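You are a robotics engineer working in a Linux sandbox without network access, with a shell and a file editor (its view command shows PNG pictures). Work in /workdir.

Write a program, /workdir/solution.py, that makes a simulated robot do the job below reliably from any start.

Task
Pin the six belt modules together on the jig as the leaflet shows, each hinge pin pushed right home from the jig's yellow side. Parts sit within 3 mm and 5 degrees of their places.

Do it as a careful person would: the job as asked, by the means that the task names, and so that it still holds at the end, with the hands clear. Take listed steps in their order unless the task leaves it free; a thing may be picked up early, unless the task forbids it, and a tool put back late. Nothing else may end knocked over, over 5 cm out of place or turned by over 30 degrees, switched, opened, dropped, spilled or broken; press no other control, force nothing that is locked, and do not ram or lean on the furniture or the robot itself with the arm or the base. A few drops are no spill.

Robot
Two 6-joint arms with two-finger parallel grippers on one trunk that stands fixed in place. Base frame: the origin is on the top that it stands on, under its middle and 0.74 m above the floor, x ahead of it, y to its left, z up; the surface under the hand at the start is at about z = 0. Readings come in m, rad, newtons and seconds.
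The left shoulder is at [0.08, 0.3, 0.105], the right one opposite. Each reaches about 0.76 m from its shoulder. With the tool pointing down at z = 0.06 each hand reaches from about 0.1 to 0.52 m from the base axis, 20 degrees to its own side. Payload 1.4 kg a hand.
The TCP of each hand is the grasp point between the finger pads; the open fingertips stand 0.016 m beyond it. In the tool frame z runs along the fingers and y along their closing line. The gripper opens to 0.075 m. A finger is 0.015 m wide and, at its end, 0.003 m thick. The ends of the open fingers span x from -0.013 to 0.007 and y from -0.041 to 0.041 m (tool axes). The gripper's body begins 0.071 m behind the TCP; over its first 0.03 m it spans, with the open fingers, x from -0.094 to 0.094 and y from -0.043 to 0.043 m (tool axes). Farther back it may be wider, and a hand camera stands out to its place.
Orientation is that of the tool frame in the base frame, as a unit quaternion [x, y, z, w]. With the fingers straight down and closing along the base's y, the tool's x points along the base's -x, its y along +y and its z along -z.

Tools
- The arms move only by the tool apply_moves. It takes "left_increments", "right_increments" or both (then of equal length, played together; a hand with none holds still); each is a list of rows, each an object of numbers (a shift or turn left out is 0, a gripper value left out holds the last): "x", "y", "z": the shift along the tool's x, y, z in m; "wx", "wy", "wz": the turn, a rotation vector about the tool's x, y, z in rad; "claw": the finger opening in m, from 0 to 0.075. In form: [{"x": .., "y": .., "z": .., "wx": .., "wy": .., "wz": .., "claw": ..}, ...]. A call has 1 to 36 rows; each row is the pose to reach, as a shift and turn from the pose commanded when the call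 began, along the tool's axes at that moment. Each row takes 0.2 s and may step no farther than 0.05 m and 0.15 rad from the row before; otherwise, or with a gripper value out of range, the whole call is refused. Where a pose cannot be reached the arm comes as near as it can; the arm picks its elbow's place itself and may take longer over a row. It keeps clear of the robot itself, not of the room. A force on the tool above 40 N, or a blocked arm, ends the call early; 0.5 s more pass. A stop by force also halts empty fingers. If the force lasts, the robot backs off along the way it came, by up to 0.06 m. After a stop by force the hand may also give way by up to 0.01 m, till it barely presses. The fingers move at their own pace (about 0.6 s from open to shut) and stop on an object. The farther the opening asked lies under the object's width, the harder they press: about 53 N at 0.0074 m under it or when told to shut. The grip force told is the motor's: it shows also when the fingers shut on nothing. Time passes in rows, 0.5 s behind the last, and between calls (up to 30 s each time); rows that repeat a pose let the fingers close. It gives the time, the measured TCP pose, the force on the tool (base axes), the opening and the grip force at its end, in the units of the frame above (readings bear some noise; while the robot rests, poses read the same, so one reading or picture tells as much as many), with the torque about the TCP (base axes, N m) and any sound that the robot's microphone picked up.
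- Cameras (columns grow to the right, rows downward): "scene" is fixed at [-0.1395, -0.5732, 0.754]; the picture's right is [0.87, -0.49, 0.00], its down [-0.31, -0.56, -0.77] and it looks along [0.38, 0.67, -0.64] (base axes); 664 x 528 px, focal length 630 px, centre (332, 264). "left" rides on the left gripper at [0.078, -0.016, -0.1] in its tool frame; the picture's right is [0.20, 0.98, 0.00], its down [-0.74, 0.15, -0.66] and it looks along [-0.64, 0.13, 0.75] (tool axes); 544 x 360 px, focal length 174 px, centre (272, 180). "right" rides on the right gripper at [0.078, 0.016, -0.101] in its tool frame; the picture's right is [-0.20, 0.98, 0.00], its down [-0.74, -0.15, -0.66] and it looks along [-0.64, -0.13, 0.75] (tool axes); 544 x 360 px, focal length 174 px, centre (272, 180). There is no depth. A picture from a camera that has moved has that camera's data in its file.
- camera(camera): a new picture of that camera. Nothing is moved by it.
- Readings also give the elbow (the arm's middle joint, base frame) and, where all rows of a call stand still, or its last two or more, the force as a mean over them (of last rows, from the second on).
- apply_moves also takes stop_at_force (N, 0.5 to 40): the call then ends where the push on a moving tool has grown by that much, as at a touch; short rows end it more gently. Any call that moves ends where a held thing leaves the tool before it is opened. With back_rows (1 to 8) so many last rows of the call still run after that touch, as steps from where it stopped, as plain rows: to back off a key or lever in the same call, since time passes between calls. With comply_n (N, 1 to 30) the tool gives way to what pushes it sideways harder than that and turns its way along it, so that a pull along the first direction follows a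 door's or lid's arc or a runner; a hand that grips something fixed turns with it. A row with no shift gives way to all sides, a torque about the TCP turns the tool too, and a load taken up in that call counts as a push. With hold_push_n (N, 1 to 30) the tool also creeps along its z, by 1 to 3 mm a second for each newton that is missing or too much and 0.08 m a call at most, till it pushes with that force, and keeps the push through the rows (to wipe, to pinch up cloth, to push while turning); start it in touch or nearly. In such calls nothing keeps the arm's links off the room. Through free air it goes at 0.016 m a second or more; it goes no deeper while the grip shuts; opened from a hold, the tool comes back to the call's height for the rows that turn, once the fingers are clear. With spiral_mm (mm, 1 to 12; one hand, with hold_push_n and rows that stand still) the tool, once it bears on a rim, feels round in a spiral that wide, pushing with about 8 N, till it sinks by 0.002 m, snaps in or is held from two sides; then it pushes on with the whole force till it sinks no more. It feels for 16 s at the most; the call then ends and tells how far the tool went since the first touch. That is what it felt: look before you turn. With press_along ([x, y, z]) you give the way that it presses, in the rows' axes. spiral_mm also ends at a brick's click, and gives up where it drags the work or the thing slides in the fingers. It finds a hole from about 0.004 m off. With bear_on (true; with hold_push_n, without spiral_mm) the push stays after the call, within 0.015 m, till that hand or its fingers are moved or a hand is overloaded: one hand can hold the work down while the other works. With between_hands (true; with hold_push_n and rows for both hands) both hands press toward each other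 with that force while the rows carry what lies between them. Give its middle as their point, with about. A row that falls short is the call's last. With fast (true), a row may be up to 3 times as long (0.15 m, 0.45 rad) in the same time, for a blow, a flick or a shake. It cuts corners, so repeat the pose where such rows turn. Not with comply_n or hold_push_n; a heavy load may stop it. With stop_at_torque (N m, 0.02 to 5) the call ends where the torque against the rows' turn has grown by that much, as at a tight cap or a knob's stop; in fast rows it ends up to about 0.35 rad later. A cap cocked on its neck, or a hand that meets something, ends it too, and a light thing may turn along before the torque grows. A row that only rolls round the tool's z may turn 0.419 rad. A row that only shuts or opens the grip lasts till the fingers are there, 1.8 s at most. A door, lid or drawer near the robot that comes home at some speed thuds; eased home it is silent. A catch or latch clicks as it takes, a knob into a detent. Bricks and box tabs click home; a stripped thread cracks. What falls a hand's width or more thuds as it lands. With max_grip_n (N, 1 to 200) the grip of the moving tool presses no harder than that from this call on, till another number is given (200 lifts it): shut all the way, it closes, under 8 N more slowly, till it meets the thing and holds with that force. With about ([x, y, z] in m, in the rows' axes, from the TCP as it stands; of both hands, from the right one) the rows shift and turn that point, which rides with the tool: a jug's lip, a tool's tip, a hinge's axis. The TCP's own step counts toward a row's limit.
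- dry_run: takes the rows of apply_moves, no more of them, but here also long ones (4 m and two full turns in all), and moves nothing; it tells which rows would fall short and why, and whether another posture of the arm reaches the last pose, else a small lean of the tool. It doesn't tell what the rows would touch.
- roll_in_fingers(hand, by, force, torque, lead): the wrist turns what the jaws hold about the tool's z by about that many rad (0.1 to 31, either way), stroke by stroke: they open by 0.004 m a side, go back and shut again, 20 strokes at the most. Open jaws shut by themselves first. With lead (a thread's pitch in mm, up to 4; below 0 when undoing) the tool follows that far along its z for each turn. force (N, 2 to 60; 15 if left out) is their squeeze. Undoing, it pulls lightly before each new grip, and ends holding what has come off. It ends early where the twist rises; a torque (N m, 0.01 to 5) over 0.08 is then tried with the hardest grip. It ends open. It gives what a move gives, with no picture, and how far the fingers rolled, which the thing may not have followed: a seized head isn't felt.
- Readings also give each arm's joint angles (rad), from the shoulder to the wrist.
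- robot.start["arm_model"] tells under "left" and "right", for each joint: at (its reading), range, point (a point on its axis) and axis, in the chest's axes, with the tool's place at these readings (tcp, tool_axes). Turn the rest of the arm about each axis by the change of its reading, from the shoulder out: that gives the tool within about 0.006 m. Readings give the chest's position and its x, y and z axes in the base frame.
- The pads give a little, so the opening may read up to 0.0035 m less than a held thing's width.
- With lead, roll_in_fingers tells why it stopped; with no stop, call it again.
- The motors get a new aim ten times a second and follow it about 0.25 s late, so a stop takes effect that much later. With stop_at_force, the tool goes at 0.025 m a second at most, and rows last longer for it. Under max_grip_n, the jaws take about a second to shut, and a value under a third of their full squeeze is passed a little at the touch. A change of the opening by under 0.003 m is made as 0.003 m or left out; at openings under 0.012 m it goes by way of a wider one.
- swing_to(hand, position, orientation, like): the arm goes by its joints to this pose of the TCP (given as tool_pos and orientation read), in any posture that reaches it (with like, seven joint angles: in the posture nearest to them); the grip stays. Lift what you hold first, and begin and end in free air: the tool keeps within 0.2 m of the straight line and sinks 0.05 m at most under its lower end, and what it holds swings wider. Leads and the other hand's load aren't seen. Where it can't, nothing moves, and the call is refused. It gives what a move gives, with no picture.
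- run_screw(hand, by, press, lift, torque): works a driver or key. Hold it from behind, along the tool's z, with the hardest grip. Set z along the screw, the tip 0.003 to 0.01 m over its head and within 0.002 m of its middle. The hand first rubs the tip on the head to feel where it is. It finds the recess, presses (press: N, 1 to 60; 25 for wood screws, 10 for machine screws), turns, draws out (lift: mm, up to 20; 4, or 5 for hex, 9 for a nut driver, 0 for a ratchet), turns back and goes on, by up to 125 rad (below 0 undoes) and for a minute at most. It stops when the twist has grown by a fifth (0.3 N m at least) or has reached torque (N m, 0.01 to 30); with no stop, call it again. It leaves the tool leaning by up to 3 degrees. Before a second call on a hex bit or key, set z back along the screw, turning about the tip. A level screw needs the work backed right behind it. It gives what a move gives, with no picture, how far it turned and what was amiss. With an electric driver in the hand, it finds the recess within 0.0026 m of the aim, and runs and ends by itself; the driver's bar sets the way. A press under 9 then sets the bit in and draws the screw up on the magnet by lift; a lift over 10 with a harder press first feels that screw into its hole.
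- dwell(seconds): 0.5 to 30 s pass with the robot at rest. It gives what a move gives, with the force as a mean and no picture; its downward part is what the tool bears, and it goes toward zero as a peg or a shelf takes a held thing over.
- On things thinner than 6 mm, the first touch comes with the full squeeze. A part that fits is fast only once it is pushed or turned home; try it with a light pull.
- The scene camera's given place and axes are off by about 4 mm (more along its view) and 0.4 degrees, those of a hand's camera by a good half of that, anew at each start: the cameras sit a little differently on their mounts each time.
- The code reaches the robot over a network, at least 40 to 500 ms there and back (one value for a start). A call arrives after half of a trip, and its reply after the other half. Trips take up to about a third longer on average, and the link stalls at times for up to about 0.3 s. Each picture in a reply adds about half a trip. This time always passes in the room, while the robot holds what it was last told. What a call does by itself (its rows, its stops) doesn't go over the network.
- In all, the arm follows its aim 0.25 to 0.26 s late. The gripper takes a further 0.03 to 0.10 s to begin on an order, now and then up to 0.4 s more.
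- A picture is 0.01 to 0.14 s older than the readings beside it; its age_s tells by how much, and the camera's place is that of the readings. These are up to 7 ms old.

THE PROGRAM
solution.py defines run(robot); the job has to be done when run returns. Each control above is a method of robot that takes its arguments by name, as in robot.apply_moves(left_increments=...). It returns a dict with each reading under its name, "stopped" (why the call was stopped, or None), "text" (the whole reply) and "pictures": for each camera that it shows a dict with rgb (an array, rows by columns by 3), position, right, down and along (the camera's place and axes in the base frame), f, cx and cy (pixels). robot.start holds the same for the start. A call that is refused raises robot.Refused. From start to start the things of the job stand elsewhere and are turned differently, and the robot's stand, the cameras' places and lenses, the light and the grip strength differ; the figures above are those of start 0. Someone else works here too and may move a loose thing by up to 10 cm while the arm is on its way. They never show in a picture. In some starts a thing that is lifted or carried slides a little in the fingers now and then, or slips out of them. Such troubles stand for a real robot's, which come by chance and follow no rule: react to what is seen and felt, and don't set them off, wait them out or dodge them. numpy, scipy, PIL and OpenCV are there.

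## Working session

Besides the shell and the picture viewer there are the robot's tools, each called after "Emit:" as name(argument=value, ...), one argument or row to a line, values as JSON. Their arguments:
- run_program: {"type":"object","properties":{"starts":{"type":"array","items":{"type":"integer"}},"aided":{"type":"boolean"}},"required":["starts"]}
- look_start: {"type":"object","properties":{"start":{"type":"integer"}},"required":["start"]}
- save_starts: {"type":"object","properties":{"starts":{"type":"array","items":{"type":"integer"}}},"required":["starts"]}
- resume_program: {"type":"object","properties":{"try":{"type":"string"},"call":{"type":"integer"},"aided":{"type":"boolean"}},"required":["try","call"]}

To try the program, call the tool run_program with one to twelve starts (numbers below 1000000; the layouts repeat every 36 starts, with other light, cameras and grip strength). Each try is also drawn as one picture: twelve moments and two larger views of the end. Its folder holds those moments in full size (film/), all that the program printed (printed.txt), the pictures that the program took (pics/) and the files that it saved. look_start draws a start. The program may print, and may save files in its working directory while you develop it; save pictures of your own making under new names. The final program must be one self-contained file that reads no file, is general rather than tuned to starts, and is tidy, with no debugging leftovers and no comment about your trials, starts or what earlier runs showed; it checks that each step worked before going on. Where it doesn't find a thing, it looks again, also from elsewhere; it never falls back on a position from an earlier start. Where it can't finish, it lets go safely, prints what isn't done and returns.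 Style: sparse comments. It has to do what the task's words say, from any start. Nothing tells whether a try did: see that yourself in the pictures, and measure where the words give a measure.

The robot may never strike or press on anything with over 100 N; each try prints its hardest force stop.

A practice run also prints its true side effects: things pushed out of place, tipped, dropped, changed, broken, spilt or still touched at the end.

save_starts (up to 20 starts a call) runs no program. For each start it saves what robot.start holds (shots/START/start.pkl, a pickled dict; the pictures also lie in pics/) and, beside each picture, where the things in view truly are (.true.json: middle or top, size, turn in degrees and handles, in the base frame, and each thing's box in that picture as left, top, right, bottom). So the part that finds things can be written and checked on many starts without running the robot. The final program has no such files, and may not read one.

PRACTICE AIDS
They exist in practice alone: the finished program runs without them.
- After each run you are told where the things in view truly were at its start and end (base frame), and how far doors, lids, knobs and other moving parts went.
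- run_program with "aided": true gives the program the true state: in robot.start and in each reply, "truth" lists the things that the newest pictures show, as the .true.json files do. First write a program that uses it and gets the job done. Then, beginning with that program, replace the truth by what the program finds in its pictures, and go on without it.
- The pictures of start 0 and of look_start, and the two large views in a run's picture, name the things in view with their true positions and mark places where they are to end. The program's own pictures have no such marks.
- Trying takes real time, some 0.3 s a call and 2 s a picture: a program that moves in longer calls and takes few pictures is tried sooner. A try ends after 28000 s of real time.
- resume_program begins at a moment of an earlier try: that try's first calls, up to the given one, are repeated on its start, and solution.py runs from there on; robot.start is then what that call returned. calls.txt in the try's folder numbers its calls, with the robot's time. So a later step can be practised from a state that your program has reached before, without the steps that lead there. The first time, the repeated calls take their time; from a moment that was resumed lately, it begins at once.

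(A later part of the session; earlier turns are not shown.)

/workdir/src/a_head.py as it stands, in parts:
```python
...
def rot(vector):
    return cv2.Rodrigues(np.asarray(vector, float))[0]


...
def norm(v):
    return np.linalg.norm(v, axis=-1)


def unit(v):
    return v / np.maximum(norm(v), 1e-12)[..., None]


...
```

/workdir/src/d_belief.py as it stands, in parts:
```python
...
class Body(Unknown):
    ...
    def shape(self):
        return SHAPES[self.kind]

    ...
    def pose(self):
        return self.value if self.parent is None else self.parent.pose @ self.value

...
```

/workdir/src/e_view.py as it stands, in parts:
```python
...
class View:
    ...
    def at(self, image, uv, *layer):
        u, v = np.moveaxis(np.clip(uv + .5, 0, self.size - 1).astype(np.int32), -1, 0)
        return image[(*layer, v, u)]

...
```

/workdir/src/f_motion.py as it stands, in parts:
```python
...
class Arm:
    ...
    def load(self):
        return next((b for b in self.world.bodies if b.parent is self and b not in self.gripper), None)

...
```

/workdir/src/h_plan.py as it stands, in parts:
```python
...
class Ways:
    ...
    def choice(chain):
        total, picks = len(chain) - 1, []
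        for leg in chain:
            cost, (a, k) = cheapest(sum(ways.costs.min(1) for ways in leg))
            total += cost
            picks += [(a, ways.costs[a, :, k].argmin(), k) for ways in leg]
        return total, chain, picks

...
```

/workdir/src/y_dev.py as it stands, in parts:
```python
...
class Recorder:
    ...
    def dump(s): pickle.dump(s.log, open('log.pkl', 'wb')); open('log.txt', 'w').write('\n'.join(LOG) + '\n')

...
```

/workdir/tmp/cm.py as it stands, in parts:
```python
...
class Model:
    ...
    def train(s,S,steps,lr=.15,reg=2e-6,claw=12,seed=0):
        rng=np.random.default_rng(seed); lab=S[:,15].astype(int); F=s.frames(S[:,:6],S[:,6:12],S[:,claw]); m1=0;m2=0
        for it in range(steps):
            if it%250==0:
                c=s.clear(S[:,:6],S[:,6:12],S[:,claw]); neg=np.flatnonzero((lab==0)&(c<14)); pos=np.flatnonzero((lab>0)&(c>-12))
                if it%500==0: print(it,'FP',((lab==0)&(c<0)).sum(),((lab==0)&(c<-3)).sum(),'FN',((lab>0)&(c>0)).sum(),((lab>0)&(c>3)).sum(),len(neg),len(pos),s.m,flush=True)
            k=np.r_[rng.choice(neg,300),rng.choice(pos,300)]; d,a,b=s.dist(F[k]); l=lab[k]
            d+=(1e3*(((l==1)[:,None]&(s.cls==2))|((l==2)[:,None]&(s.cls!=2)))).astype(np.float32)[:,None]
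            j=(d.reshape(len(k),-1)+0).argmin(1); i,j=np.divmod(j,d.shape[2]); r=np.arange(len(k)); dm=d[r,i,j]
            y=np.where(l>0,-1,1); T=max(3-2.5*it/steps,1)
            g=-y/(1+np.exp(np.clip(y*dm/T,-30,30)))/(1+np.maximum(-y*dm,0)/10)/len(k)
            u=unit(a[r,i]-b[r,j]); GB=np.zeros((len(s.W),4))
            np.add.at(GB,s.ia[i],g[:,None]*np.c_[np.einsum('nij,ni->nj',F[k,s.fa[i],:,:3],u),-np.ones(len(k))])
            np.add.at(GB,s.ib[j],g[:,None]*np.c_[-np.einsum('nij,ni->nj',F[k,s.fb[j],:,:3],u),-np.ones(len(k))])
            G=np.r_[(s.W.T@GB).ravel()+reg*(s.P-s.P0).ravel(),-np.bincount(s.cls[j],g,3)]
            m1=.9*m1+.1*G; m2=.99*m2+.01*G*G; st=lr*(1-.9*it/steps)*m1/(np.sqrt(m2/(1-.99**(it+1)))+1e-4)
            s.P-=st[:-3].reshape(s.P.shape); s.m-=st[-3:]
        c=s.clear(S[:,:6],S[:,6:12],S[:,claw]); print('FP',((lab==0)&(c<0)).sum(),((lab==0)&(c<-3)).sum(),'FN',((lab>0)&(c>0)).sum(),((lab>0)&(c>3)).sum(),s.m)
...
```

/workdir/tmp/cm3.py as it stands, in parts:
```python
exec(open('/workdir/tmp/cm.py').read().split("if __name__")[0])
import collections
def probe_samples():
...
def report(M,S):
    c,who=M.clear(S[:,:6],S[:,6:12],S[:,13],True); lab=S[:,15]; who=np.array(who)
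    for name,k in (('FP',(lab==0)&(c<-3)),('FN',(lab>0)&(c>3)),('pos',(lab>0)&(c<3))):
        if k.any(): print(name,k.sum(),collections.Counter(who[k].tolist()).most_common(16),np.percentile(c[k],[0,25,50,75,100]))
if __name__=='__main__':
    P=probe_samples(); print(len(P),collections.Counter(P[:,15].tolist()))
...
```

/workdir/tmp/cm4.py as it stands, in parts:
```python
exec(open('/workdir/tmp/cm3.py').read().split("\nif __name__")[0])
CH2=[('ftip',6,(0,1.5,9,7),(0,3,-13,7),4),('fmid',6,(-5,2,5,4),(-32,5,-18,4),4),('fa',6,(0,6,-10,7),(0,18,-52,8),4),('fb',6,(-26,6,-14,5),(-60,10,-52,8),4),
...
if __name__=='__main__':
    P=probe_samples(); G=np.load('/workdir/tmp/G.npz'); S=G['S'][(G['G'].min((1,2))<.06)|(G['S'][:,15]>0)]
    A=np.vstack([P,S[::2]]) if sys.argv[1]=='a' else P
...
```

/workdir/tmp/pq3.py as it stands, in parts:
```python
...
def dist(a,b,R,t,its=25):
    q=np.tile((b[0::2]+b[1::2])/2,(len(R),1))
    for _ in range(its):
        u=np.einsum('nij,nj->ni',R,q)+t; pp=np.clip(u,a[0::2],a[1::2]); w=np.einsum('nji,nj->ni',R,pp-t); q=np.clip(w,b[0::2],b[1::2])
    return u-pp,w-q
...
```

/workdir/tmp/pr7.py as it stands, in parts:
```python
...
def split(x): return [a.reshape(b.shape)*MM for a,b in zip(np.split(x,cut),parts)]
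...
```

View /workdir/tmp/a.png

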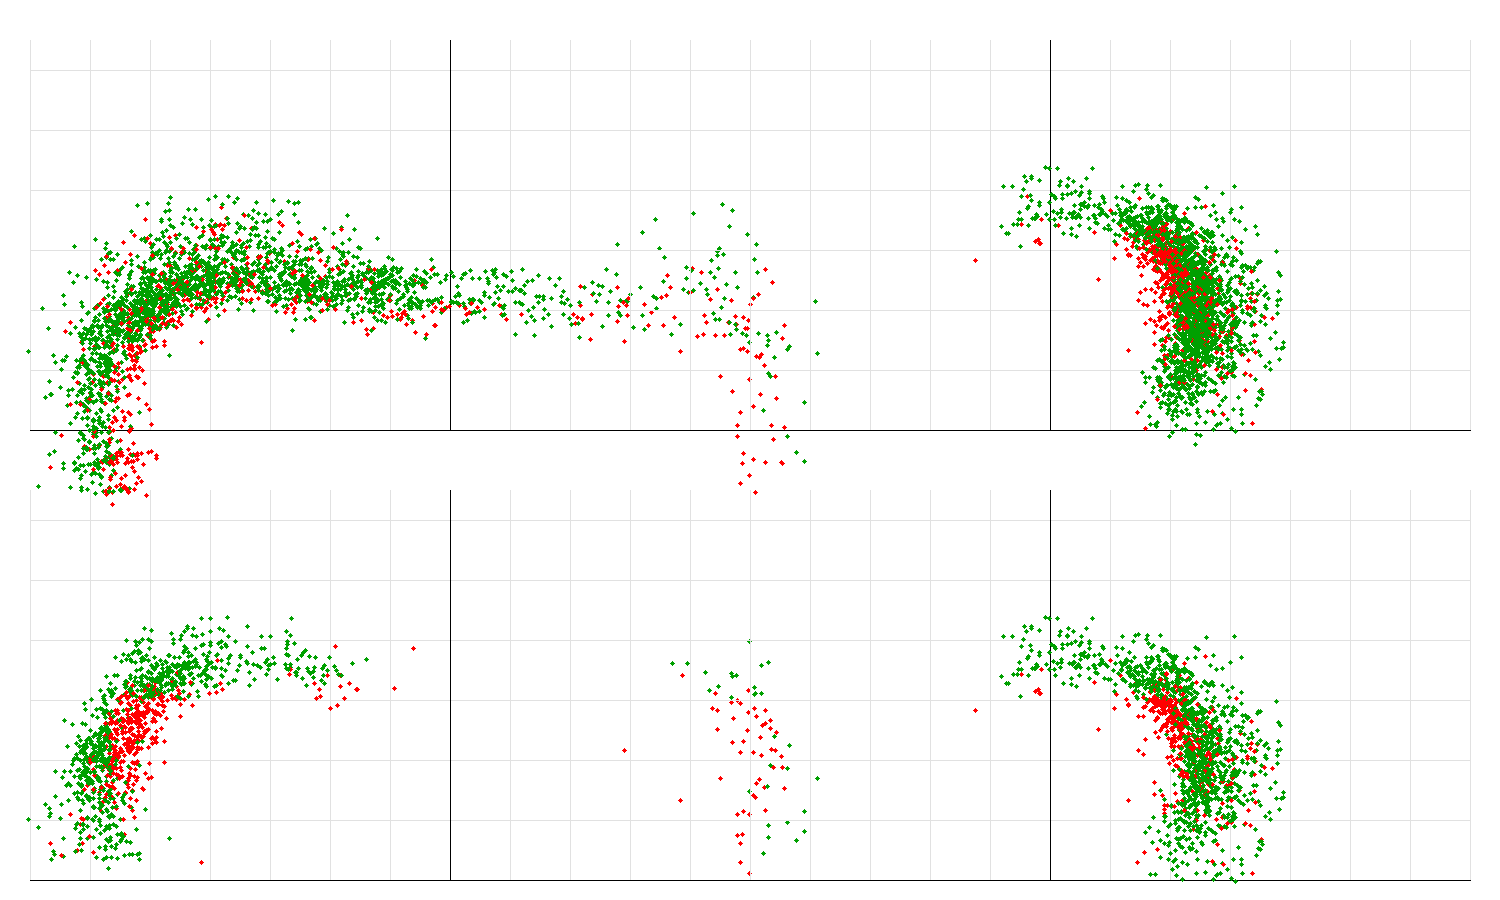

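```bash
cd /workdir && export OMP_NUM_THREADS=1 && cat > tmp/bm.py <<'EOF'
exec(open('/workdir/tmp/cm3.py').read().split("\nif __name__")[0])
MV=[('ftip',6,(2,1,10,4),(2,4,-16,5),4),('fmid',6,(-4,1,10,4),(-36,5,-22,4),5),('fa',6,(2,6,-12,4),(0,19,-58,7),4),('fb',6,(-26,8,-18,3),(-70,12,-60,12),5),
    ('p0',5,(-74,-22,-72,22),(-74,22,-72,22),4),('p1',5,(-44,-28,-78,16),(-44,28,-78,16),4),('p2',5,(-7,-28,-77,15),(-7,28,-77,15),5),
    ('rod',5,(-10,0,-115,7),(60,-16,-120,6),6),('cam',5,(80,-18,-115,13),(86,-18,-109,13),2),
    ('l5',4,(0,0,-5,28),(0,0,60,33),3),('l4',3,(0,-10,0,37),(0,10,0,37),2),('l4b',3,(-25,0,40,30),(-70,0,78,26),3),('fore',2,(-60,0,75,32),(-60,0,215,28),6)]
# name, frame, centre, half, radius
BX=[('base',7,(0,0,30),(32,96,32),12),('t0',0,(5,0,75),(22,22,12),18),('t1',0,(20,0,105),(18,28,18),22),('up0',1,(0,0,40),(15,22,40),22),('up1',1,(0,0,160),(10,12,90),20),
    ('tr0',8,(0,0,15),(25,25,15),30),('tr1',8,(0,0,65),(10,10,20),28),('pole',18,(0,0,240),(2,2,240),22)]
POLE=pose([-.008,0,.11],rot(-.335*Y))
class Boxes:
    def __init__(s):
        s.P0=np.array([[c[2],c[3]] for c in MV],float); s.P=s.P0.copy(); s.B0=np.array([np.r_[b[2],b[3],b[4]] for b in BX],float); s.B=s.B0.copy(); s.m=np.zeros(1)
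        W=[];fr=[];nm=[]
        for i,c in enumerate(MV):
            for t in np.linspace(0,1,c[4]):
                w=np.zeros((len(MV),2)); w[i]=1-t,t; W.append(w.ravel()); fr.append(c[1]); nm.append(c[0])
        s.W=np.array(W);fr=np.array(fr);s.nm=np.array(nm); fing=np.flatnonzero(fr==6)
        s.ia=np.r_[np.arange(len(fr)),fing]; s.fa=np.r_[fr,np.full(len(fing),9)]
        fb=np.array([b[1] for b in BX]); own=np.flatnonzero(np.isin(fb,(0,1,7))); s.ib=np.r_[np.arange(len(BX)),own]; s.fb=np.r_[fb,fb[own]+10]
        s.cls=np.isin(s.fb,(10,11)); s.mask=np.where(np.isin(s.fa,(2,3))[:,None]&(s.fb==1)[None],1e3,0).astype(np.float32)
    def frames(s,q,qo,claw):
        F=np.zeros((len(q),19,3,4),np.float32); F[:,:18]=Model.frames(s,q,qo,claw); F[:,18]=POLE[:3]*[1,1,1,1e3]; return F
    def dist(s,F):
        A=(s.W@s.P.reshape(-1,4)).astype(np.float32); a=np.empty((len(F),len(s.ia),3),np.float32); B=s.B[s.ib].astype(np.float32)
        for k in np.unique(s.fa): a[:,s.fa==k]=A[s.ia[s.fa==k],:3]@F[:,k,:,:3].swapaxes(1,2)+F[:,k,None,:,3]
        G=F[:,s.fb]; loc=((a[:,None]-G[:,:,None,:,3])@G[...,:3]).swapaxes(1,2)-B[:,:3]
        e=abs(loc)-B[:,3:6]; d=norm(np.maximum(e,0))+np.minimum(e.max(-1),0)-B[:,6]-A[s.ia,3][:,None]+s.mask
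        return d,loc,e
    def clear(s,q,qo,claw,who=False):
        q=np.atleast_2d(q); qo=np.broadcast_to(qo,q.shape); claw=np.broadcast_to(claw,len(q)); out=[];arg=[]
        for i in range(0,len(q),1000):
            d=s.dist(s.frames(q[i:i+1000],qo[i:i+1000],claw[i:i+1000]))[0]; d=d.reshape(len(d),-1); out.append(d.min(1)); arg.append(d.argmin(1))
        out,arg=np.concatenate(out),np.concatenate(arg)
        if who: return out,[s.nm[s.ia[k//len(s.ib)]]+'-'+('o' if 18>s.fb[k%len(s.ib)]>=10 else '')+BX[s.ib[k%len(s.ib)]][0] for k in arg]
        return out
    def train(s,S,steps,lr=.12,reg=3e-6):
        rng=np.random.default_rng(0); lab=S[:,15].astype(int); F=s.frames(S[:,:6],S[:,6:12],S[:,13]); m1=0;m2=0
        for it in range(steps):
            if it%400==0: c=s.clear(S[:,:6],S[:,6:12],S[:,13]); neg=np.flatnonzero((lab==0)&(c<10)); pos=np.flatnonzero((lab>0)&(c>-10))
            k=np.r_[rng.choice(neg,200),rng.choice(pos,150)]; d,loc,e=s.dist(F[k]); l=lab[k]
            d+=(1e3*(((l==1)[:,None]&s.cls)|((l==2)[:,None]&~s.cls))).astype(np.float32)[:,None]
            i,j=np.divmod(d.reshape(len(k),-1).argmin(1),d.shape[2]); r=np.arange(len(k)); dm=d[r,i,j]; loc,e=loc[r,i,j],e[r,i,j]
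            y=np.where(l>0,-1,1); T=max(3-2.8*it/steps,.8)
            g=-y/(1+np.exp(np.clip(y*dm/T,-30,30)))/(1+np.maximum(-y*dm,0)/8)/len(k)
            w=np.where(e.max(1,keepdims=True)>0,unit(np.maximum(e,0)),e==e.max(1,keepdims=True)); u=w*np.sign(loc)
            world=np.einsum('nij,nj->ni',F[k,s.fb[j],:,:3],u); GA=np.zeros((len(s.W),4)); GB=np.zeros(s.B.shape)
            np.add.at(GA,s.ia[i],g[:,None]*np.c_[np.einsum('nij,ni->nj',F[k,s.fa[i],:,:3],world),-np.ones(len(k))])
            np.add.at(GB,s.ib[j],g[:,None]*np.c_[-u,-w,-np.ones(len(k))])
            G=np.r_[(s.W.T@GA).ravel()+reg*(s.P-s.P0).ravel(),(GB+reg*(s.B-s.B0)).ravel()]
            m1=.9*m1+.1*G; m2=.99*m2+.01*G*G; st=lr*(1-.95*it/steps)*m1/(np.sqrt(m2/(1-.99**(it+1)))+2e-4)
            s.P-=st[:s.P.size].reshape(s.P.shape); s.B-=st[s.P.size:].reshape(s.B.shape); s.B[:,3:]=np.maximum(s.B[:,3:],0); s.P[...,3]=np.maximum(s.P[...,3],0)
    def show(s):
        for c,p in zip(MV,s.P): print(c[0],p[0],p[1])
        for c,p in zip(BX,s.B): print(c[0],p)
if __name__=='__main__':
    P=probe_samples(); G=np.load('/workdir/tmp/G.npz'); S=G['S'][(G['G'].min((1,2))<.06)|(G['S'][:,15]>0)]
    A=np.vstack([P,S[::3]]) if sys.argv[1]=='a' else P
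    M=Boxes(); M.train(A,8000); M.show(); report(M,P); report(M,S); pickle.dump((M.P,M.B),open(f'/workdir/tmp/bm_{sys.argv[1]}.pkl','wb'))
EOF
python3 tmp/bm.py a > tmp/o1 & python3 tmp/bm.py b > tmp/o2; wait; tail -n +2 tmp/o1 | grep -v ^pos | cut -c1-230; tail -n +2 tmp/o2 | grep "^F" | cut -c1-200
```

```text
ftip [ 1.  1.  8. 10.] [ -1.  10. -16.   7.]
fmid [-8. -1. 10.  6.] [-37.   9. -29.  10.]
fa [ 4.  0. -5.  8.] [ -0.  22. -61.  10.]
fb [-10.   9. -25.   8.] [-79.  13. -63.  20.]
p0 [-73. -21. -82.  27.] [-74.  22. -72.  23.]
p1 [-39. -27. -83.  17.] [-43.  28. -76.  17.]
p2 [ -7. -20. -78.  21.] [ -8.  31. -80.  17.]
rod [  -9.    2. -113.    8.] [  69.  -18. -123.   10.]
cam [  82.  -19. -110.   19.] [  97.  -15. -109.    7.]
l5 [ -1.   1. -10.  34.] [-1. -4. 60. 31.]
l4 [ -1. -10.   7.  43.] [ 5. 14.  0. 40.]
l4b [-23.  -3.  42.  34.] [-75.  -4.  79.  28.]
fore [-59.  -3.  75.  36.] [-59.  -3. 216.  31.]
base [ 0. -2. 27. 19. 84. 19. 19.]
t0 [11. -1. 86.  1. 27.  6. 28.]
t1 [ 21.  -2. 104.   9.   3.   4.  34.]
up0 [-1.  3. 34. 10.  6. 10. 31.]
up1 [ -1.  -1. 161.   5.   5.  89.  27.]
tr0 [-6. -0. 17. 18. 11. 17. 35.]
tr1 [-2.  0. 64.  8.  5. 19. 21.]
pole [ -2.  -0. 239.   6.   1. 241.  14.]
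FP 271 [('ftip-obase', 46), ('ftip-base', 39), ('fmid-obase', 23), ('cam-base', 19), ('fb-obase', 17), ('l4b-oup1', 13), ('fa-base', 12), ('p0-obase', 11), ('fa-obase', 11), ('cam-obase', 9), ('fb-base', 8), ('fmid-base', 7), ('p0
FN 139 [('ftip-obase', 30), ('fmid-obase', 17), ('fb-obase', 9), ('ftip-base', 8), ('ftip-ot0', 6), ('l4b-oup1', 6), ('cam-obase', 6), ('cam-t1', 5), ('p0-obase', 5), ('fb-base', 4), ('p0-base', 4), ('p0-ot0', 3), ('cam-base', 3),
FP 286 [('ftip-base', 106), ('ftip-obase', 102), ('ftip-ot0', 30), ('fmid-obase', 23), ('fa-obase', 9), ('fmid-base', 7), ('ftip-t1', 4), ('fmid-ot0', 3), ('fa-ot0', 1), ('fb-obase', 1)] [-12.  -6.  -5.  -4.  -3.]
FN 307 [('ftip-t1', 67), ('ftip-obase', 62), ('fmid-obase', 47), ('fa-obase', 42), ('l4b-oup1', 36), ('fa-t1', 12), ('fb-base', 8), ('fb-oup1', 6), ('ftip-base', 5), ('ftip-ot0', 5), ('fmid-base', 4), ('p0-oup1', 4), ('fa-up0', 2)
FP 173 [('fmid-obase', 26), ('ftip-obase', 25), ('fb-obase', 16), ('fmid-ot0', 11), ('p0-obase', 8), ('cam-base', 8), ('fmid-base', 6), ('ftip-ot0', 6), ('l4b-oup1', 5), ('p0-base', 5), ('rod-t0', 5),
FN 98 [('fmid-obase', 11), ('fb-obase', 10), ('ftip-obase', 8), ('l4b-oup1', 6), ('fb-base', 5), ('ftip-ot0', 4), ('p0-obase', 4), ('cam-t0', 3), ('cam-up0', 3), ('p0-ot0', 3), ('fb-ot0', 3), ('ftip-b
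FP 425 [('ftip-obase', 168), ('ftip-base', 139), ('ftip-ot0', 46), ('fmid-obase', 25), ('fmid-base', 24), ('fmid-ot0', 18), ('fa-obase', 5)] [-15.  -7.  -6.  -4.  -3.]
FN 332 [('ftip-obase', 73), ('ftip-t1', 69), ('fmid-obase', 53), ('l4b-oup1', 36), ('fa-obase', 34), ('fa-t1', 15), ('fmid-base', 12), ('fb-base', 8), ('fb-oup1', 8), ('ftip-base', 5), ('fmid-t1', 4),
```

```bash
cd /workdir && ls && ls src tmp && wc -l src/* && cat src/a_head.py src/b_arm.py
```

```text
build.sh
cal.py
old
pics
runs
shots
solution.py
src
start0
tmp
src:
a_head.py
b_arm.py
c_shapes.py
d_belief.py
e_view.py
f_motion.py
g_scene.py
h_plan.py
i_job.py
y_dev.py
z_run.py

tmp:
G.npz
S.npy
a.png
an1.py
b.png
b1.png
bm.py
bm_a.pkl
bm_b.pkl
c1.py
c2.py
c3.py
c4.py
c5.py
c6.py
c7.py
c8.py
cf.pkl
ck.py
cm.py
cm12.pkl
cm13.pkl
cm2.py
cm3.py
cm4.py
cm5.py
cm_a.pkl
cm_b.pkl
cmp.pkl
col.py
cr.py
d1.py
d2.py
d3.py
dr.py
dr2.py
dr3.py
dr4.py
dry.pkl
dry2.pkl
e1.py
e2.py
e3.py
ed.py
f1.py
f17.py
fe.py
fm.py
fp.pkl
fp.py
g1.py
gen.py
j1.py
j2.py
jp.pkl
jv.pkl
keep.py
kin.py
lay.py
lf.py
lib.py
lug.py
models.py
o1
o2
p1.py
p2.py
p3.py
p4.py
p5.py
p6.py
pq.py
pq2.py
pq3.py
pr.py
pr2.py
pr3.py
pr4.py
pr5.py
pr6.py
pr7.py
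probe1.pkl
probe2.pkl
probe3.pkl
probe4.pkl
rd.py
rk.py
s1.py
sc6.py
sheet.py
sheet0.png
sheet1.png
sheet2.png
sheet3.png
sheet4.png
sheet5.png
sl.py
t.sh
t1.py
t2.py
t3.py
t4.py
tb.py
top.py
tr.py
v.py
w.py
z_pin.py
z_plan.py
z_probe.py
z_run_main.py
zoom.py
zz.py
   69 src/a_head.py
   64 src/b_arm.py
  131 src/c_shapes.py
  116 src/d_belief.py
  289 src/e_view.py
  290 src/f_motion.py
  310 src/g_scene.py
  243 src/h_plan.py
  411 src/i_job.py
   70 src/y_dev.py
   14 src/z_run.py
 2007 total
import collections
import contextlib
import itertools
import re

import cv2
import numpy as np
from scipy.spatial import ConvexHull
from scipy.spatial.transform import Rotation

X, Y, Z = np.eye(3)


# ---------------------------------------------------------------- poses

def rot(vector):
    return cv2.Rodrigues(np.asarray(vector, float))[0]


def rotvec(matrix):
    return Rotation.from_matrix(matrix).as_rotvec()


def pose(p=(0, 0, 0), R=np.eye(3)):
    T = np.eye(4)
    T[:3, :3], T[:3, 3] = R, p
    return T


def turned(vector):
    return pose(R=rot(vector))


def degrees(first, last, step):
    return np.radians(np.arange(first, last + 1, step))


def inv(T):
    return pose(-T[:3, :3].T @ T[:3, 3], T[:3, :3].T)


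def carry(T, points):
    points = np.asarray(points)
    return points @ T[..., :3, :3].swapaxes(-1, -2) + (T[..., None, :3, 3] if points.ndim > 1 else T[..., :3, 3])


def nudged(T, step):
    return pose(T[:3, 3] + step[:3], rot(step[3:]) @ T[:3, :3])


def gap(A, B):
    """The shift and turn, in base axes, that take pose A to pose B."""
    return np.r_[B[:3, 3] - A[:3, 3], rotvec(B[:3, :3] @ A[:3, :3].T)]


def skew(v):
    return np.array([[0, -v[2], v[1]], [v[2], 0, -v[0]], [-v[1], v[0], 0]])


def norm(v):
    return np.linalg.norm(v, axis=-1)


def unit(v):
    return v / np.maximum(norm(v), 1e-12)[..., None]


def dot(a, b):
    return (a * b).sum(-1)


# ---------------------------------------------------------------- kinematics
# Joint values are those of the left arm; the right arm is its mirror image.

SIDE = {"left": 1, "right": -1}
LOW = np.array([-2.583, -1.536, 0.035, -1.536, 0.035, -2.059])
HIGH = np.array([3.019, 2.059, 3.054, 1.536, 3.107, 2.059])
OFFSETS = np.array([[.06, .3, 0], [.02, 0, .105], [0, 0, .264], [-.06, 0, .245], [0, 0, .074], [0, 0, .1663]])
AXES = np.array([-Z, Y, Y, Y, -X, -Z])
ZEROS = np.array([0, 0, 0, 0, np.pi / 2, 0])
TCP_OFFSET = 0.044
DOWN = np.diag([-1., 1., -1.])


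def link_frames(hand, q):
    """Frames of the six links for joint values (..., 6); the last one is the tool's."""
    q = np.asarray(q) - ZEROS
    frames, T = [], np.eye(4)
    for j, (offset, axis) in enumerate(zip(OFFSETS, AXES)):
        K, angle = skew(axis), q[..., j, None, None]
        step = np.tile(pose(offset), q.shape[:-1] + (1, 1))
        step[..., :3, :3] += np.sin(angle) * K + (1 - np.cos(angle)) * (K @ K)
        T = T @ step
        frames.append(T)
    frames[-1] = T @ pose(TCP_OFFSET * X)
    mirror = np.array([1, SIDE[hand], 1, 1])
    return np.stack(frames, -3) * np.outer(mirror, mirror)


def tool_pose(hand, q):
    return link_frames(hand, q)[..., 5, :, :]


def joints_for(hand, T):
    """Joint values for tool poses (..., 4, 4); NaN where the arm is too short."""
    mirror = np.array([1, SIDE[hand], 1, 1])
    T = T * np.outer(mirror, mirror)
    x, y, z, p = np.moveaxis(T[..., :3, :], -1, 0)
    wrist = p - OFFSETS[5, 2] * z - TCP_OFFSET * x - OFFSETS[0]
    heading = np.arctan2(wrist[..., 1], wrist[..., 0])
    out = np.stack([np.cos(heading), np.sin(heading), 0 * heading], -1)
    across = np.cross(Z, out)
    pitch = np.arctan2(dot(z, out), z[..., 2]) % (2 * np.pi)
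    u = dot(wrist, out) - OFFSETS[4, 2] * np.sin(pitch) - OFFSETS[1, 0]
    v = wrist[..., 2] - OFFSETS[4, 2] * np.cos(pitch) - OFFSETS[1, 2]
    upper, fore = norm(OFFSETS[2:4])
    with np.errstate(invalid="ignore"):
        bend = np.arccos((u * u + v * v - upper ** 2 - fore ** 2) / (2 * upper * fore))
    shoulder = np.arctan2(u, v) - np.arctan2(fore * np.sin(bend), upper + fore * np.cos(bend))
    elbow = bend + np.arctan2(-OFFSETS[3, 0], OFFSETS[3, 2])
    return np.stack([-heading, shoulder, elbow, pitch - shoulder - elbow,
                     np.arccos(np.clip(-dot(z, across), -1, 1)),
                     np.arctan2(-dot(x, across), dot(y, across))], -1)


def slack(q):
    """How far the joints are from their limits, in rad."""
    return np.nan_to_num(np.minimum(q - LOW, HIGH - q), nan=-1).min(-1)


def jacobian(hand, q):
    T = tool_pose(hand, q)
    return np.stack([gap(T, moved) for moved in tool_pose(hand, q + 1e-5 * np.eye(6))], 1) / 1e-5
```

```bash
cd /workdir && cat src/f_motion.py
```

```text
# ---------------------------------------------------------------- the arms

def chain(a, b, radius, count):
    return np.c_[np.linspace(a, b, count), np.full(count, radius)] * MM


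def skin(shape, spacing):
    """Points on the edges of a shape's solids."""
    points = np.vstack([np.linspace(a, b, int(norm(b - a) / spacing) + 2)
                        for solid in shape for a, b, _, _ in Solid(solid.corners / MM, OTHER).edges])
    return points[np.unique((points / (.4 * spacing)).round(), axis=0, return_index=True)[1]]


# Balls (x, y, z, radius) that fill each link, in its own frame; the gripper's are in the tool's.
LINKS = [np.vstack([chain((0, 0, 20), (0, 0, 62), 39, 3), chain((20, -14, 105), (20, 14, 105), 38, 2)]),
         chain((0, 0, 40), (0, 0, 240), 34, 8),
         np.vstack([chain((0, 0, 0), (-50, 0, 40), 50, 3), chain((-60, 0, 75), (-60, 0, 215), 33, 6)]),
         np.vstack([chain((0, -10, 0), (0, 10, 0), 36, 2), chain((-25, 0, 40), (-55, 0, 74), 35, 2)]),
         chain((0, 0, 0), (0, 0, 50), 35, 3),
         np.vstack([chain((x, -38, -76), (x, 38, -76), 19, 5) for x in (-78, -55, -30, -7)]
                   + [chain((-10, 0, -115), (60, -16, -120), 12, 5), chain((87, -16, -111), (87, -16, -111), 23, 1)])]
LINK_BALLS = sum(map(len, LINKS[:3]))
POST_BALLS, TURRET_BALLS = len(LINKS[0]) + len(LINKS[1]), len(LINKS[0])
TRUNK = np.vstack([chain((0, 0, 10), (0, 0, 20), 58, 2), chain((0, 0, 60), (-8, 0, 90), 40, 2),
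                   chain((-14, 0, 110), (-155, 0, 560), 28, 14)])
FINGER_SKIN = skin(SHAPES["finger+"].blocks, 5 * MM)
LOAD_SKIN = {kind: skin(SHAPES[kind].blocks, 12 * MM) for kind in (WHITE, BLUE, ORANGE)}
MOUNT = pose([.078, -.016, -.101], Rotation.from_matrix(
    [[.2035, -.7386, -.6427], [.9791, .1535, .1337], [0, -.6564, .7544]]).as_matrix())

OPEN = 0.075
BRISK = 0.19                                                    # m / s
STIFFNESS = np.array([80, 80, 80, 10, 10, 10])                  # N m / rad
FRICTION = np.array([.003, .0055, .005, .004, .003, .004])       # rad by which a moving joint trails
BIAS = np.array([.02, .02, .02, .04, .04, .04])                 # how far the joints truly stand from their readings
PLAY = np.array([.003, .004, .004, .006, .006, .006])           # the part of that which changes with posture
SHIVER = [np.array([.6, 1, -1, 1, .8, .8]) * a * (-1) ** k for k, a in enumerate(np.linspace(.023, .005, 11))]


class Trouble(Exception):
    """A step did not work out."""


class NoWay(Trouble):
    """No hand can take a step at all."""


class Arm:
    def __init__(self, world, robot, hand):
        self.world, self.robot, self.hand, self.side = world, robot, hand, SIDE[hand]
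        self.bias, self.play = Unknown(world, np.zeros(6), BIAS), Unknown(world, np.zeros(6), PLAY)
        mount = np.diag([1, self.side, 1, 1]) @ MOUNT @ np.diag([self.side, 1, 1, 1])
        self.camera = Body(world, None, mount, spread(2 * MM, 2 * MM, .003, .003), self)
        self.fingers = [Body(world, kind, pose(), np.zeros(6), self) for kind in ("finger+", "finger-")]
        self.gripper = self.fingers + [Body(world, "palm", pose(), np.zeros(6), self)]
        self.links = [balls * [1, self.side, 1, 1] for balls in LINKS]
        self.read, self.cached = np.zeros(6), (None, None)
        self.note(robot.start)
        self.command = tool_pose(hand, self.read)
        world.arms.append(self)

    def note(self, reply):
        read = np.delete(np.array(reply[self.hand + "_joint angles"], float), 2)
        miss = reply[self.hand + "_tool_pos"] - tool_pose(self.hand, read)[:3, 3]
        J = jacobian(self.hand, read)[:3]
        self.latest = read + J.T @ np.linalg.solve(J @ J.T + .002 * np.eye(3), miss), reply[self.hand + "_width"]
        self.assume(*self.latest)

    def assume(self, read, width):
        kept = np.exp(-norm(read - self.read))
        self.play.value = kept * self.play.value
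        self.play.fade(kept, PLAY)
        self.read, self.width = read, width
        for finger, side in zip(self.fingers, (1, -1)):
            finger.value = pose(side * width / 2 * Y)

    @property
    def q(self):
        return self.read + self.bias.value + self.play.value

    @property
    def pose(self):
        key = self.q.tobytes()
        if key != self.cached[0]:
            self.cached = key, tool_pose(self.hand, self.q)
        return self.cached[1]

    @property
    def load(self):
        return next((b for b in self.world.bodies if b.parent is self and b not in self.gripper), None)

    def sway(self):
        H = np.zeros((6, len(self.world.cov)))
        H[:, self.bias.slot] = H[:, self.play.slot] = twist_at(self.pose[:3, 3]) @ jacobian(self.hand, self.q)
        return H

    def balls(self, q):
        frames = link_frames(self.hand, q)
        places = np.concatenate([carry(frames[..., k, :, :], balls[:, :3]) for k, balls in enumerate(self.links)], -2)
        radii = np.broadcast_to(np.vstack(self.links)[:, 3:], places.shape[:-1] + (1,))
        return np.concatenate([places, radii], -1)

    # -- room to move

    def room(self, qs, width, load=None, ignore=(), floor=0.0, alone=False):
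        """Per posture, three clearances: of the bulky parts, of the fingers and the load (kind, pose), and from the robot."""
        balls, tools = self.balls(qs), tool_pose(self.hand, qs)
        moving, own = balls[:, TURRET_BALLS:], balls[:, :POST_BALLS]
        fine = [(FINGER_SKIN + width / 2 * Y) * [1, side, 1] for side in (1, -1)]
        if load:
            fine.append(carry(load[1], LOAD_SKIN[load[0]]))
        fine = carry(tools, np.vstack(fine))
        things = [(b.shape, b.pose) for b in self.world.bodies if not isinstance(b.parent, Arm) and b not in ignore]
        bulky = (np.minimum(nearness(things, moving[..., :3], .08), self.world.inward(moving)) - moving[..., 3]).min(1)
        slim = np.minimum(nearness(things, fine, .03), fine[..., 2] - floor).min(1)
        other = next(arm for arm in self.world.arms if arm is not self)
        fixed = np.vstack([TRUNK, other.balls(other.parked if alone else other.q)])[None]
        tips = np.concatenate([fine[:, ::5], np.full(fine[:, ::5].shape[:2] + (1,), .002)], -1)
        berth = [apart(a, b) for a, b in ((moving, fixed), (balls[:, LINK_BALLS + 2:], own), (tips, fixed), (tips, own))]
        return np.array([bulky, slim, np.min(berth, 0)])

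    def indoors(self, q):
        balls = self.balls(q)
        return (self.world.inward(balls) - balls[:, 3]).min() > .015

    @property
    def parked(self):
        """Turned as far away from the other arm as the room allows."""
        return next(filter(self.indoors, PARKINGS), PARKINGS[-1])

    def park(self):
        if norm(self.q - self.parked) > .25:
            self.go(self.route(self.parked, self.width), BRISK)

    def route(self, goal, width, beyond=()):
        """Joint waypoints to the goal that keep clear of everything known; the robot has to accept the postures beyond, too."""
        start, load = self.q, self.load and (self.load.kind, self.load.value)
        wanted = np.minimum([.012, .018, .035], self.room(np.array([start, goal]), width, load, floor=.03).min(1) - MM)

        def clear(a, b):
            qs = np.linspace(a, b, int(abs(b - a).max() / .035) + 2)
            return all((self.room(part, width, load, floor=.03).T >= wanted).all() for part in (qs[::5], qs))

        rng, refusals = np.random.default_rng(0), 0
        for size in np.r_[0, np.linspace(.05, 1, 300)]:
            vias = [start + (goal - start) * share + size * np.array([.5, .6, .5, .4, .2, .6]) * rng.normal(size=6) - [0, .6 * size, 0, 0, 0, 0]
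                    for share in np.sort(rng.random(rng.integers(1, 3) * (size > 0)))]
            path = [start, *(np.clip(via, LOW + [.1, .1, .45, .1, .3, .1], HIGH - .1) for via in vias), goal]
            if all(map(clear, path, path[1:])):
                rows = [q for a, b in zip(path, path[1:]) for q in np.linspace(a, b, 9)[1:]]
                accepted = self.accepted(np.array(rows + list(beyond)), width)
                if accepted == len(rows) + len(beyond):
                    return path[1:]
                refusals += 1 + 2 * (accepted == len(rows) - 1)
                if accepted >= len(rows) or refusals > 5:
                    break
        raise Trouble(f"the {self.hand} arm finds no free way")

    def accepted(self, qs, claw):
        """How many of these postures the robot would go through; it keeps further from itself than it has to."""
        if self.room(qs, claw)[2].min() > .06:
            return len(qs)
        try:
            text = self.robot.dry_run(**self.rows(self.nominal(qs), claw))["text"]
        except self.robot.Refused:
            return 0
        short = re.search(r"fall short: rows? (\d+)", text)
        return int(short[1]) - 1 if short else len(qs)

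    # -- moving

    def nominal(self, qs):
        """The tool's poses as the robot reads them at these true joint postures."""
        return tool_pose(self.hand, np.clip(np.array(qs) - (self.q - self.read), LOW, HIGH))

    def rows(self, poses, claw):
        rows, last = [], np.zeros(3)
        for T in inv(self.command) @ poses:
            turn = rotvec(T[:3, :3])
            last = min(turn, turn - 2 * np.pi * unit(turn), key=lambda vector: norm(vector - last))
            rows.append(dict(zip(("x", "y", "z", "wx", "wy", "wz"), map(float, np.r_[T[:3, 3], last]))))
        if claw is not None:
            rows[0]["claw"] = float(np.clip(claw, 0, OPEN))
        return {self.hand + "_increments": rows}

    def send(self, qs, claw=None):
        """Plays true joint postures, one a row."""
        poses = self.nominal(qs)
        while len(poses):
            turns = np.array([norm(gap(self.command, T)[3:]) for T in poses[1:36]])
            count = 1 + np.cumprod(turns < 2.6).sum()
            try:
                reply = self.robot.apply_moves(**self.rows(poses[:count], claw))
            except self.robot.Refused as why:
                raise Trouble(f"a move was refused: {why}") from why
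            for arm in self.world.arms:
                arm.note(reply)
            self.command, poses = poses[count - 1], poses[count:]
            if reply["stopped"] or any("out of reach" in key for key in reply):
                self.command = tool_pose(self.hand, self.read)
                raise Trouble(f"the {self.hand} arm was stopped: {reply['stopped'] or 'out of reach'}")

    def paced(self, path, speed):
        """Rows along joint waypoints that begin at the commanded posture and ease in and out."""
        rows, start = [], self.aimed
        for a, b in zip([start, *path], path):
            poses = tool_pose(self.hand, np.linspace(a, b, 9))
            steps = np.array([gap(A, B) for A, B in zip(poses, poses[1:])])
            count = int(8 * max(norm(steps[:, :3]).max() / (.2 * speed), norm(steps[:, 3:]).max() / .1)) + 1
            if count > 3:
                shares = np.cumsum(np.r_[.3, .6, np.ones(count - 1), .6, .3])
            else:
                shares = np.arange(1., count + 1)
            rows += [a + (b - a) * share / shares[-1] for share in shares]
        return rows

    def go(self, path, speed=.15, claw=None, settle=False):
        """Follows joint waypoints. To settle is to shake off the joints' friction at the end."""
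        rows = self.paced(path, speed)
        moves = np.diff([self.q, *rows], axis=0)
        rows = list(rows + FRICTION * np.tanh(moves / .002))
        rows += [path[-1] + shiver for shiver in SHIVER] + [path[-1]] if settle else rows[-1:]
        self.send(rows, claw)
        if settle:
            self.command = nudged(self.command, .35 * gap(self.command, tool_pose(self.hand, self.read)))

    @property
    def aimed(self):
        return joints_for(self.hand, self.command) + self.q - self.read

    def inch(self, T):
        """A short move in which each joint's command leads it by what friction was seen to take."""
        start, goal = self.aimed, self.posture(T)
        way = np.sign(goal - self.q)
        end = np.where(abs(goal - self.q) < .001, start, goal + way * np.clip((start - self.q) * way, .9 * FRICTION, 4 * FRICTION))
        self.send([end, end])

    def trim(self, T, tolerance, tries=4):
        """Corrects until the tool is near enough, and gives the miss that is left."""
        for _ in range(tries):
            if (abs(gap(self.pose, T)[:3]) > tolerance).any():
                self.inch(T)
        return gap(self.pose, T)[:3]

    def grip(self, opening):
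        self.send([self.q if opening else self.aimed] * 4, opening)

    def press(self, T, force):
        """Leans on something at this pose: the joints are sent as far beyond it as the force will bend them."""
        q = self.posture(T)
        bend = jacobian(self.hand, q)[:3].T @ force / STIFFNESS
        rise = np.linspace(0, 1, int(norm(force) / 1.5) + 3)[1:]
        self.send([q + share * bend for share in (*rise, 1, *rise[::-1], 0)])
        self.play.doubt(PLAY)

    def posture(self, T):
        q = joints_for(self.hand, T)
        if slack(q - (self.q - self.read)) < 0:
            raise Trouble(f"the {self.hand} arm cannot reach that far")
        return q

    def travel(self, T, claw=None, settle=False):
        self.go(self.route(self.posture(T), max(self.width, claw or 0)), claw=claw, settle=settle)

    def slide(self, *poses, speed=.06, claw=None, settle=False):
        """Goes to poses near at hand on straight lines."""
        rows = []
        for A, B in zip((self.pose,) + poses, poses):
            count = int(norm(gap(A, B)[:3]) / .03) + 1
            rows += [self.posture(nudged(A, gap(A, B) * (k + 1) / count)) for k in range(count)]
        self.go(rows, speed, claw, settle)


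def nearness(things, points, far, table=True):
    """Distance of points from the table and from things (shape, pose), exact up to far."""
    distance = points[..., 2].copy() if table else np.full(points.shape[:-1], far)
    for shape, T in things:
        local = carry(inv(T), points)
        near = ((local > shape.corners.min(0) - far) & (local < shape.corners.max(0) + far)).all(-1)
        if near.any():
            distance[near] = np.min([distance[near]] + [block.outside(local[near]) for block in shape.blocks], 0)
    return distance


def apart(a, b):
    """The least gap between two sets of balls, per posture."""
    square = dot(a[..., :3], a[..., :3])[..., None] + dot(b[..., :3], b[..., :3])[:, None] - 2 * a[..., :3] @ b[..., :3].swapaxes(1, 2)
    return (np.sqrt(np.maximum(square, 0)) - a[..., 3:] - b[:, None, :, 3]).min((1, 2))
```

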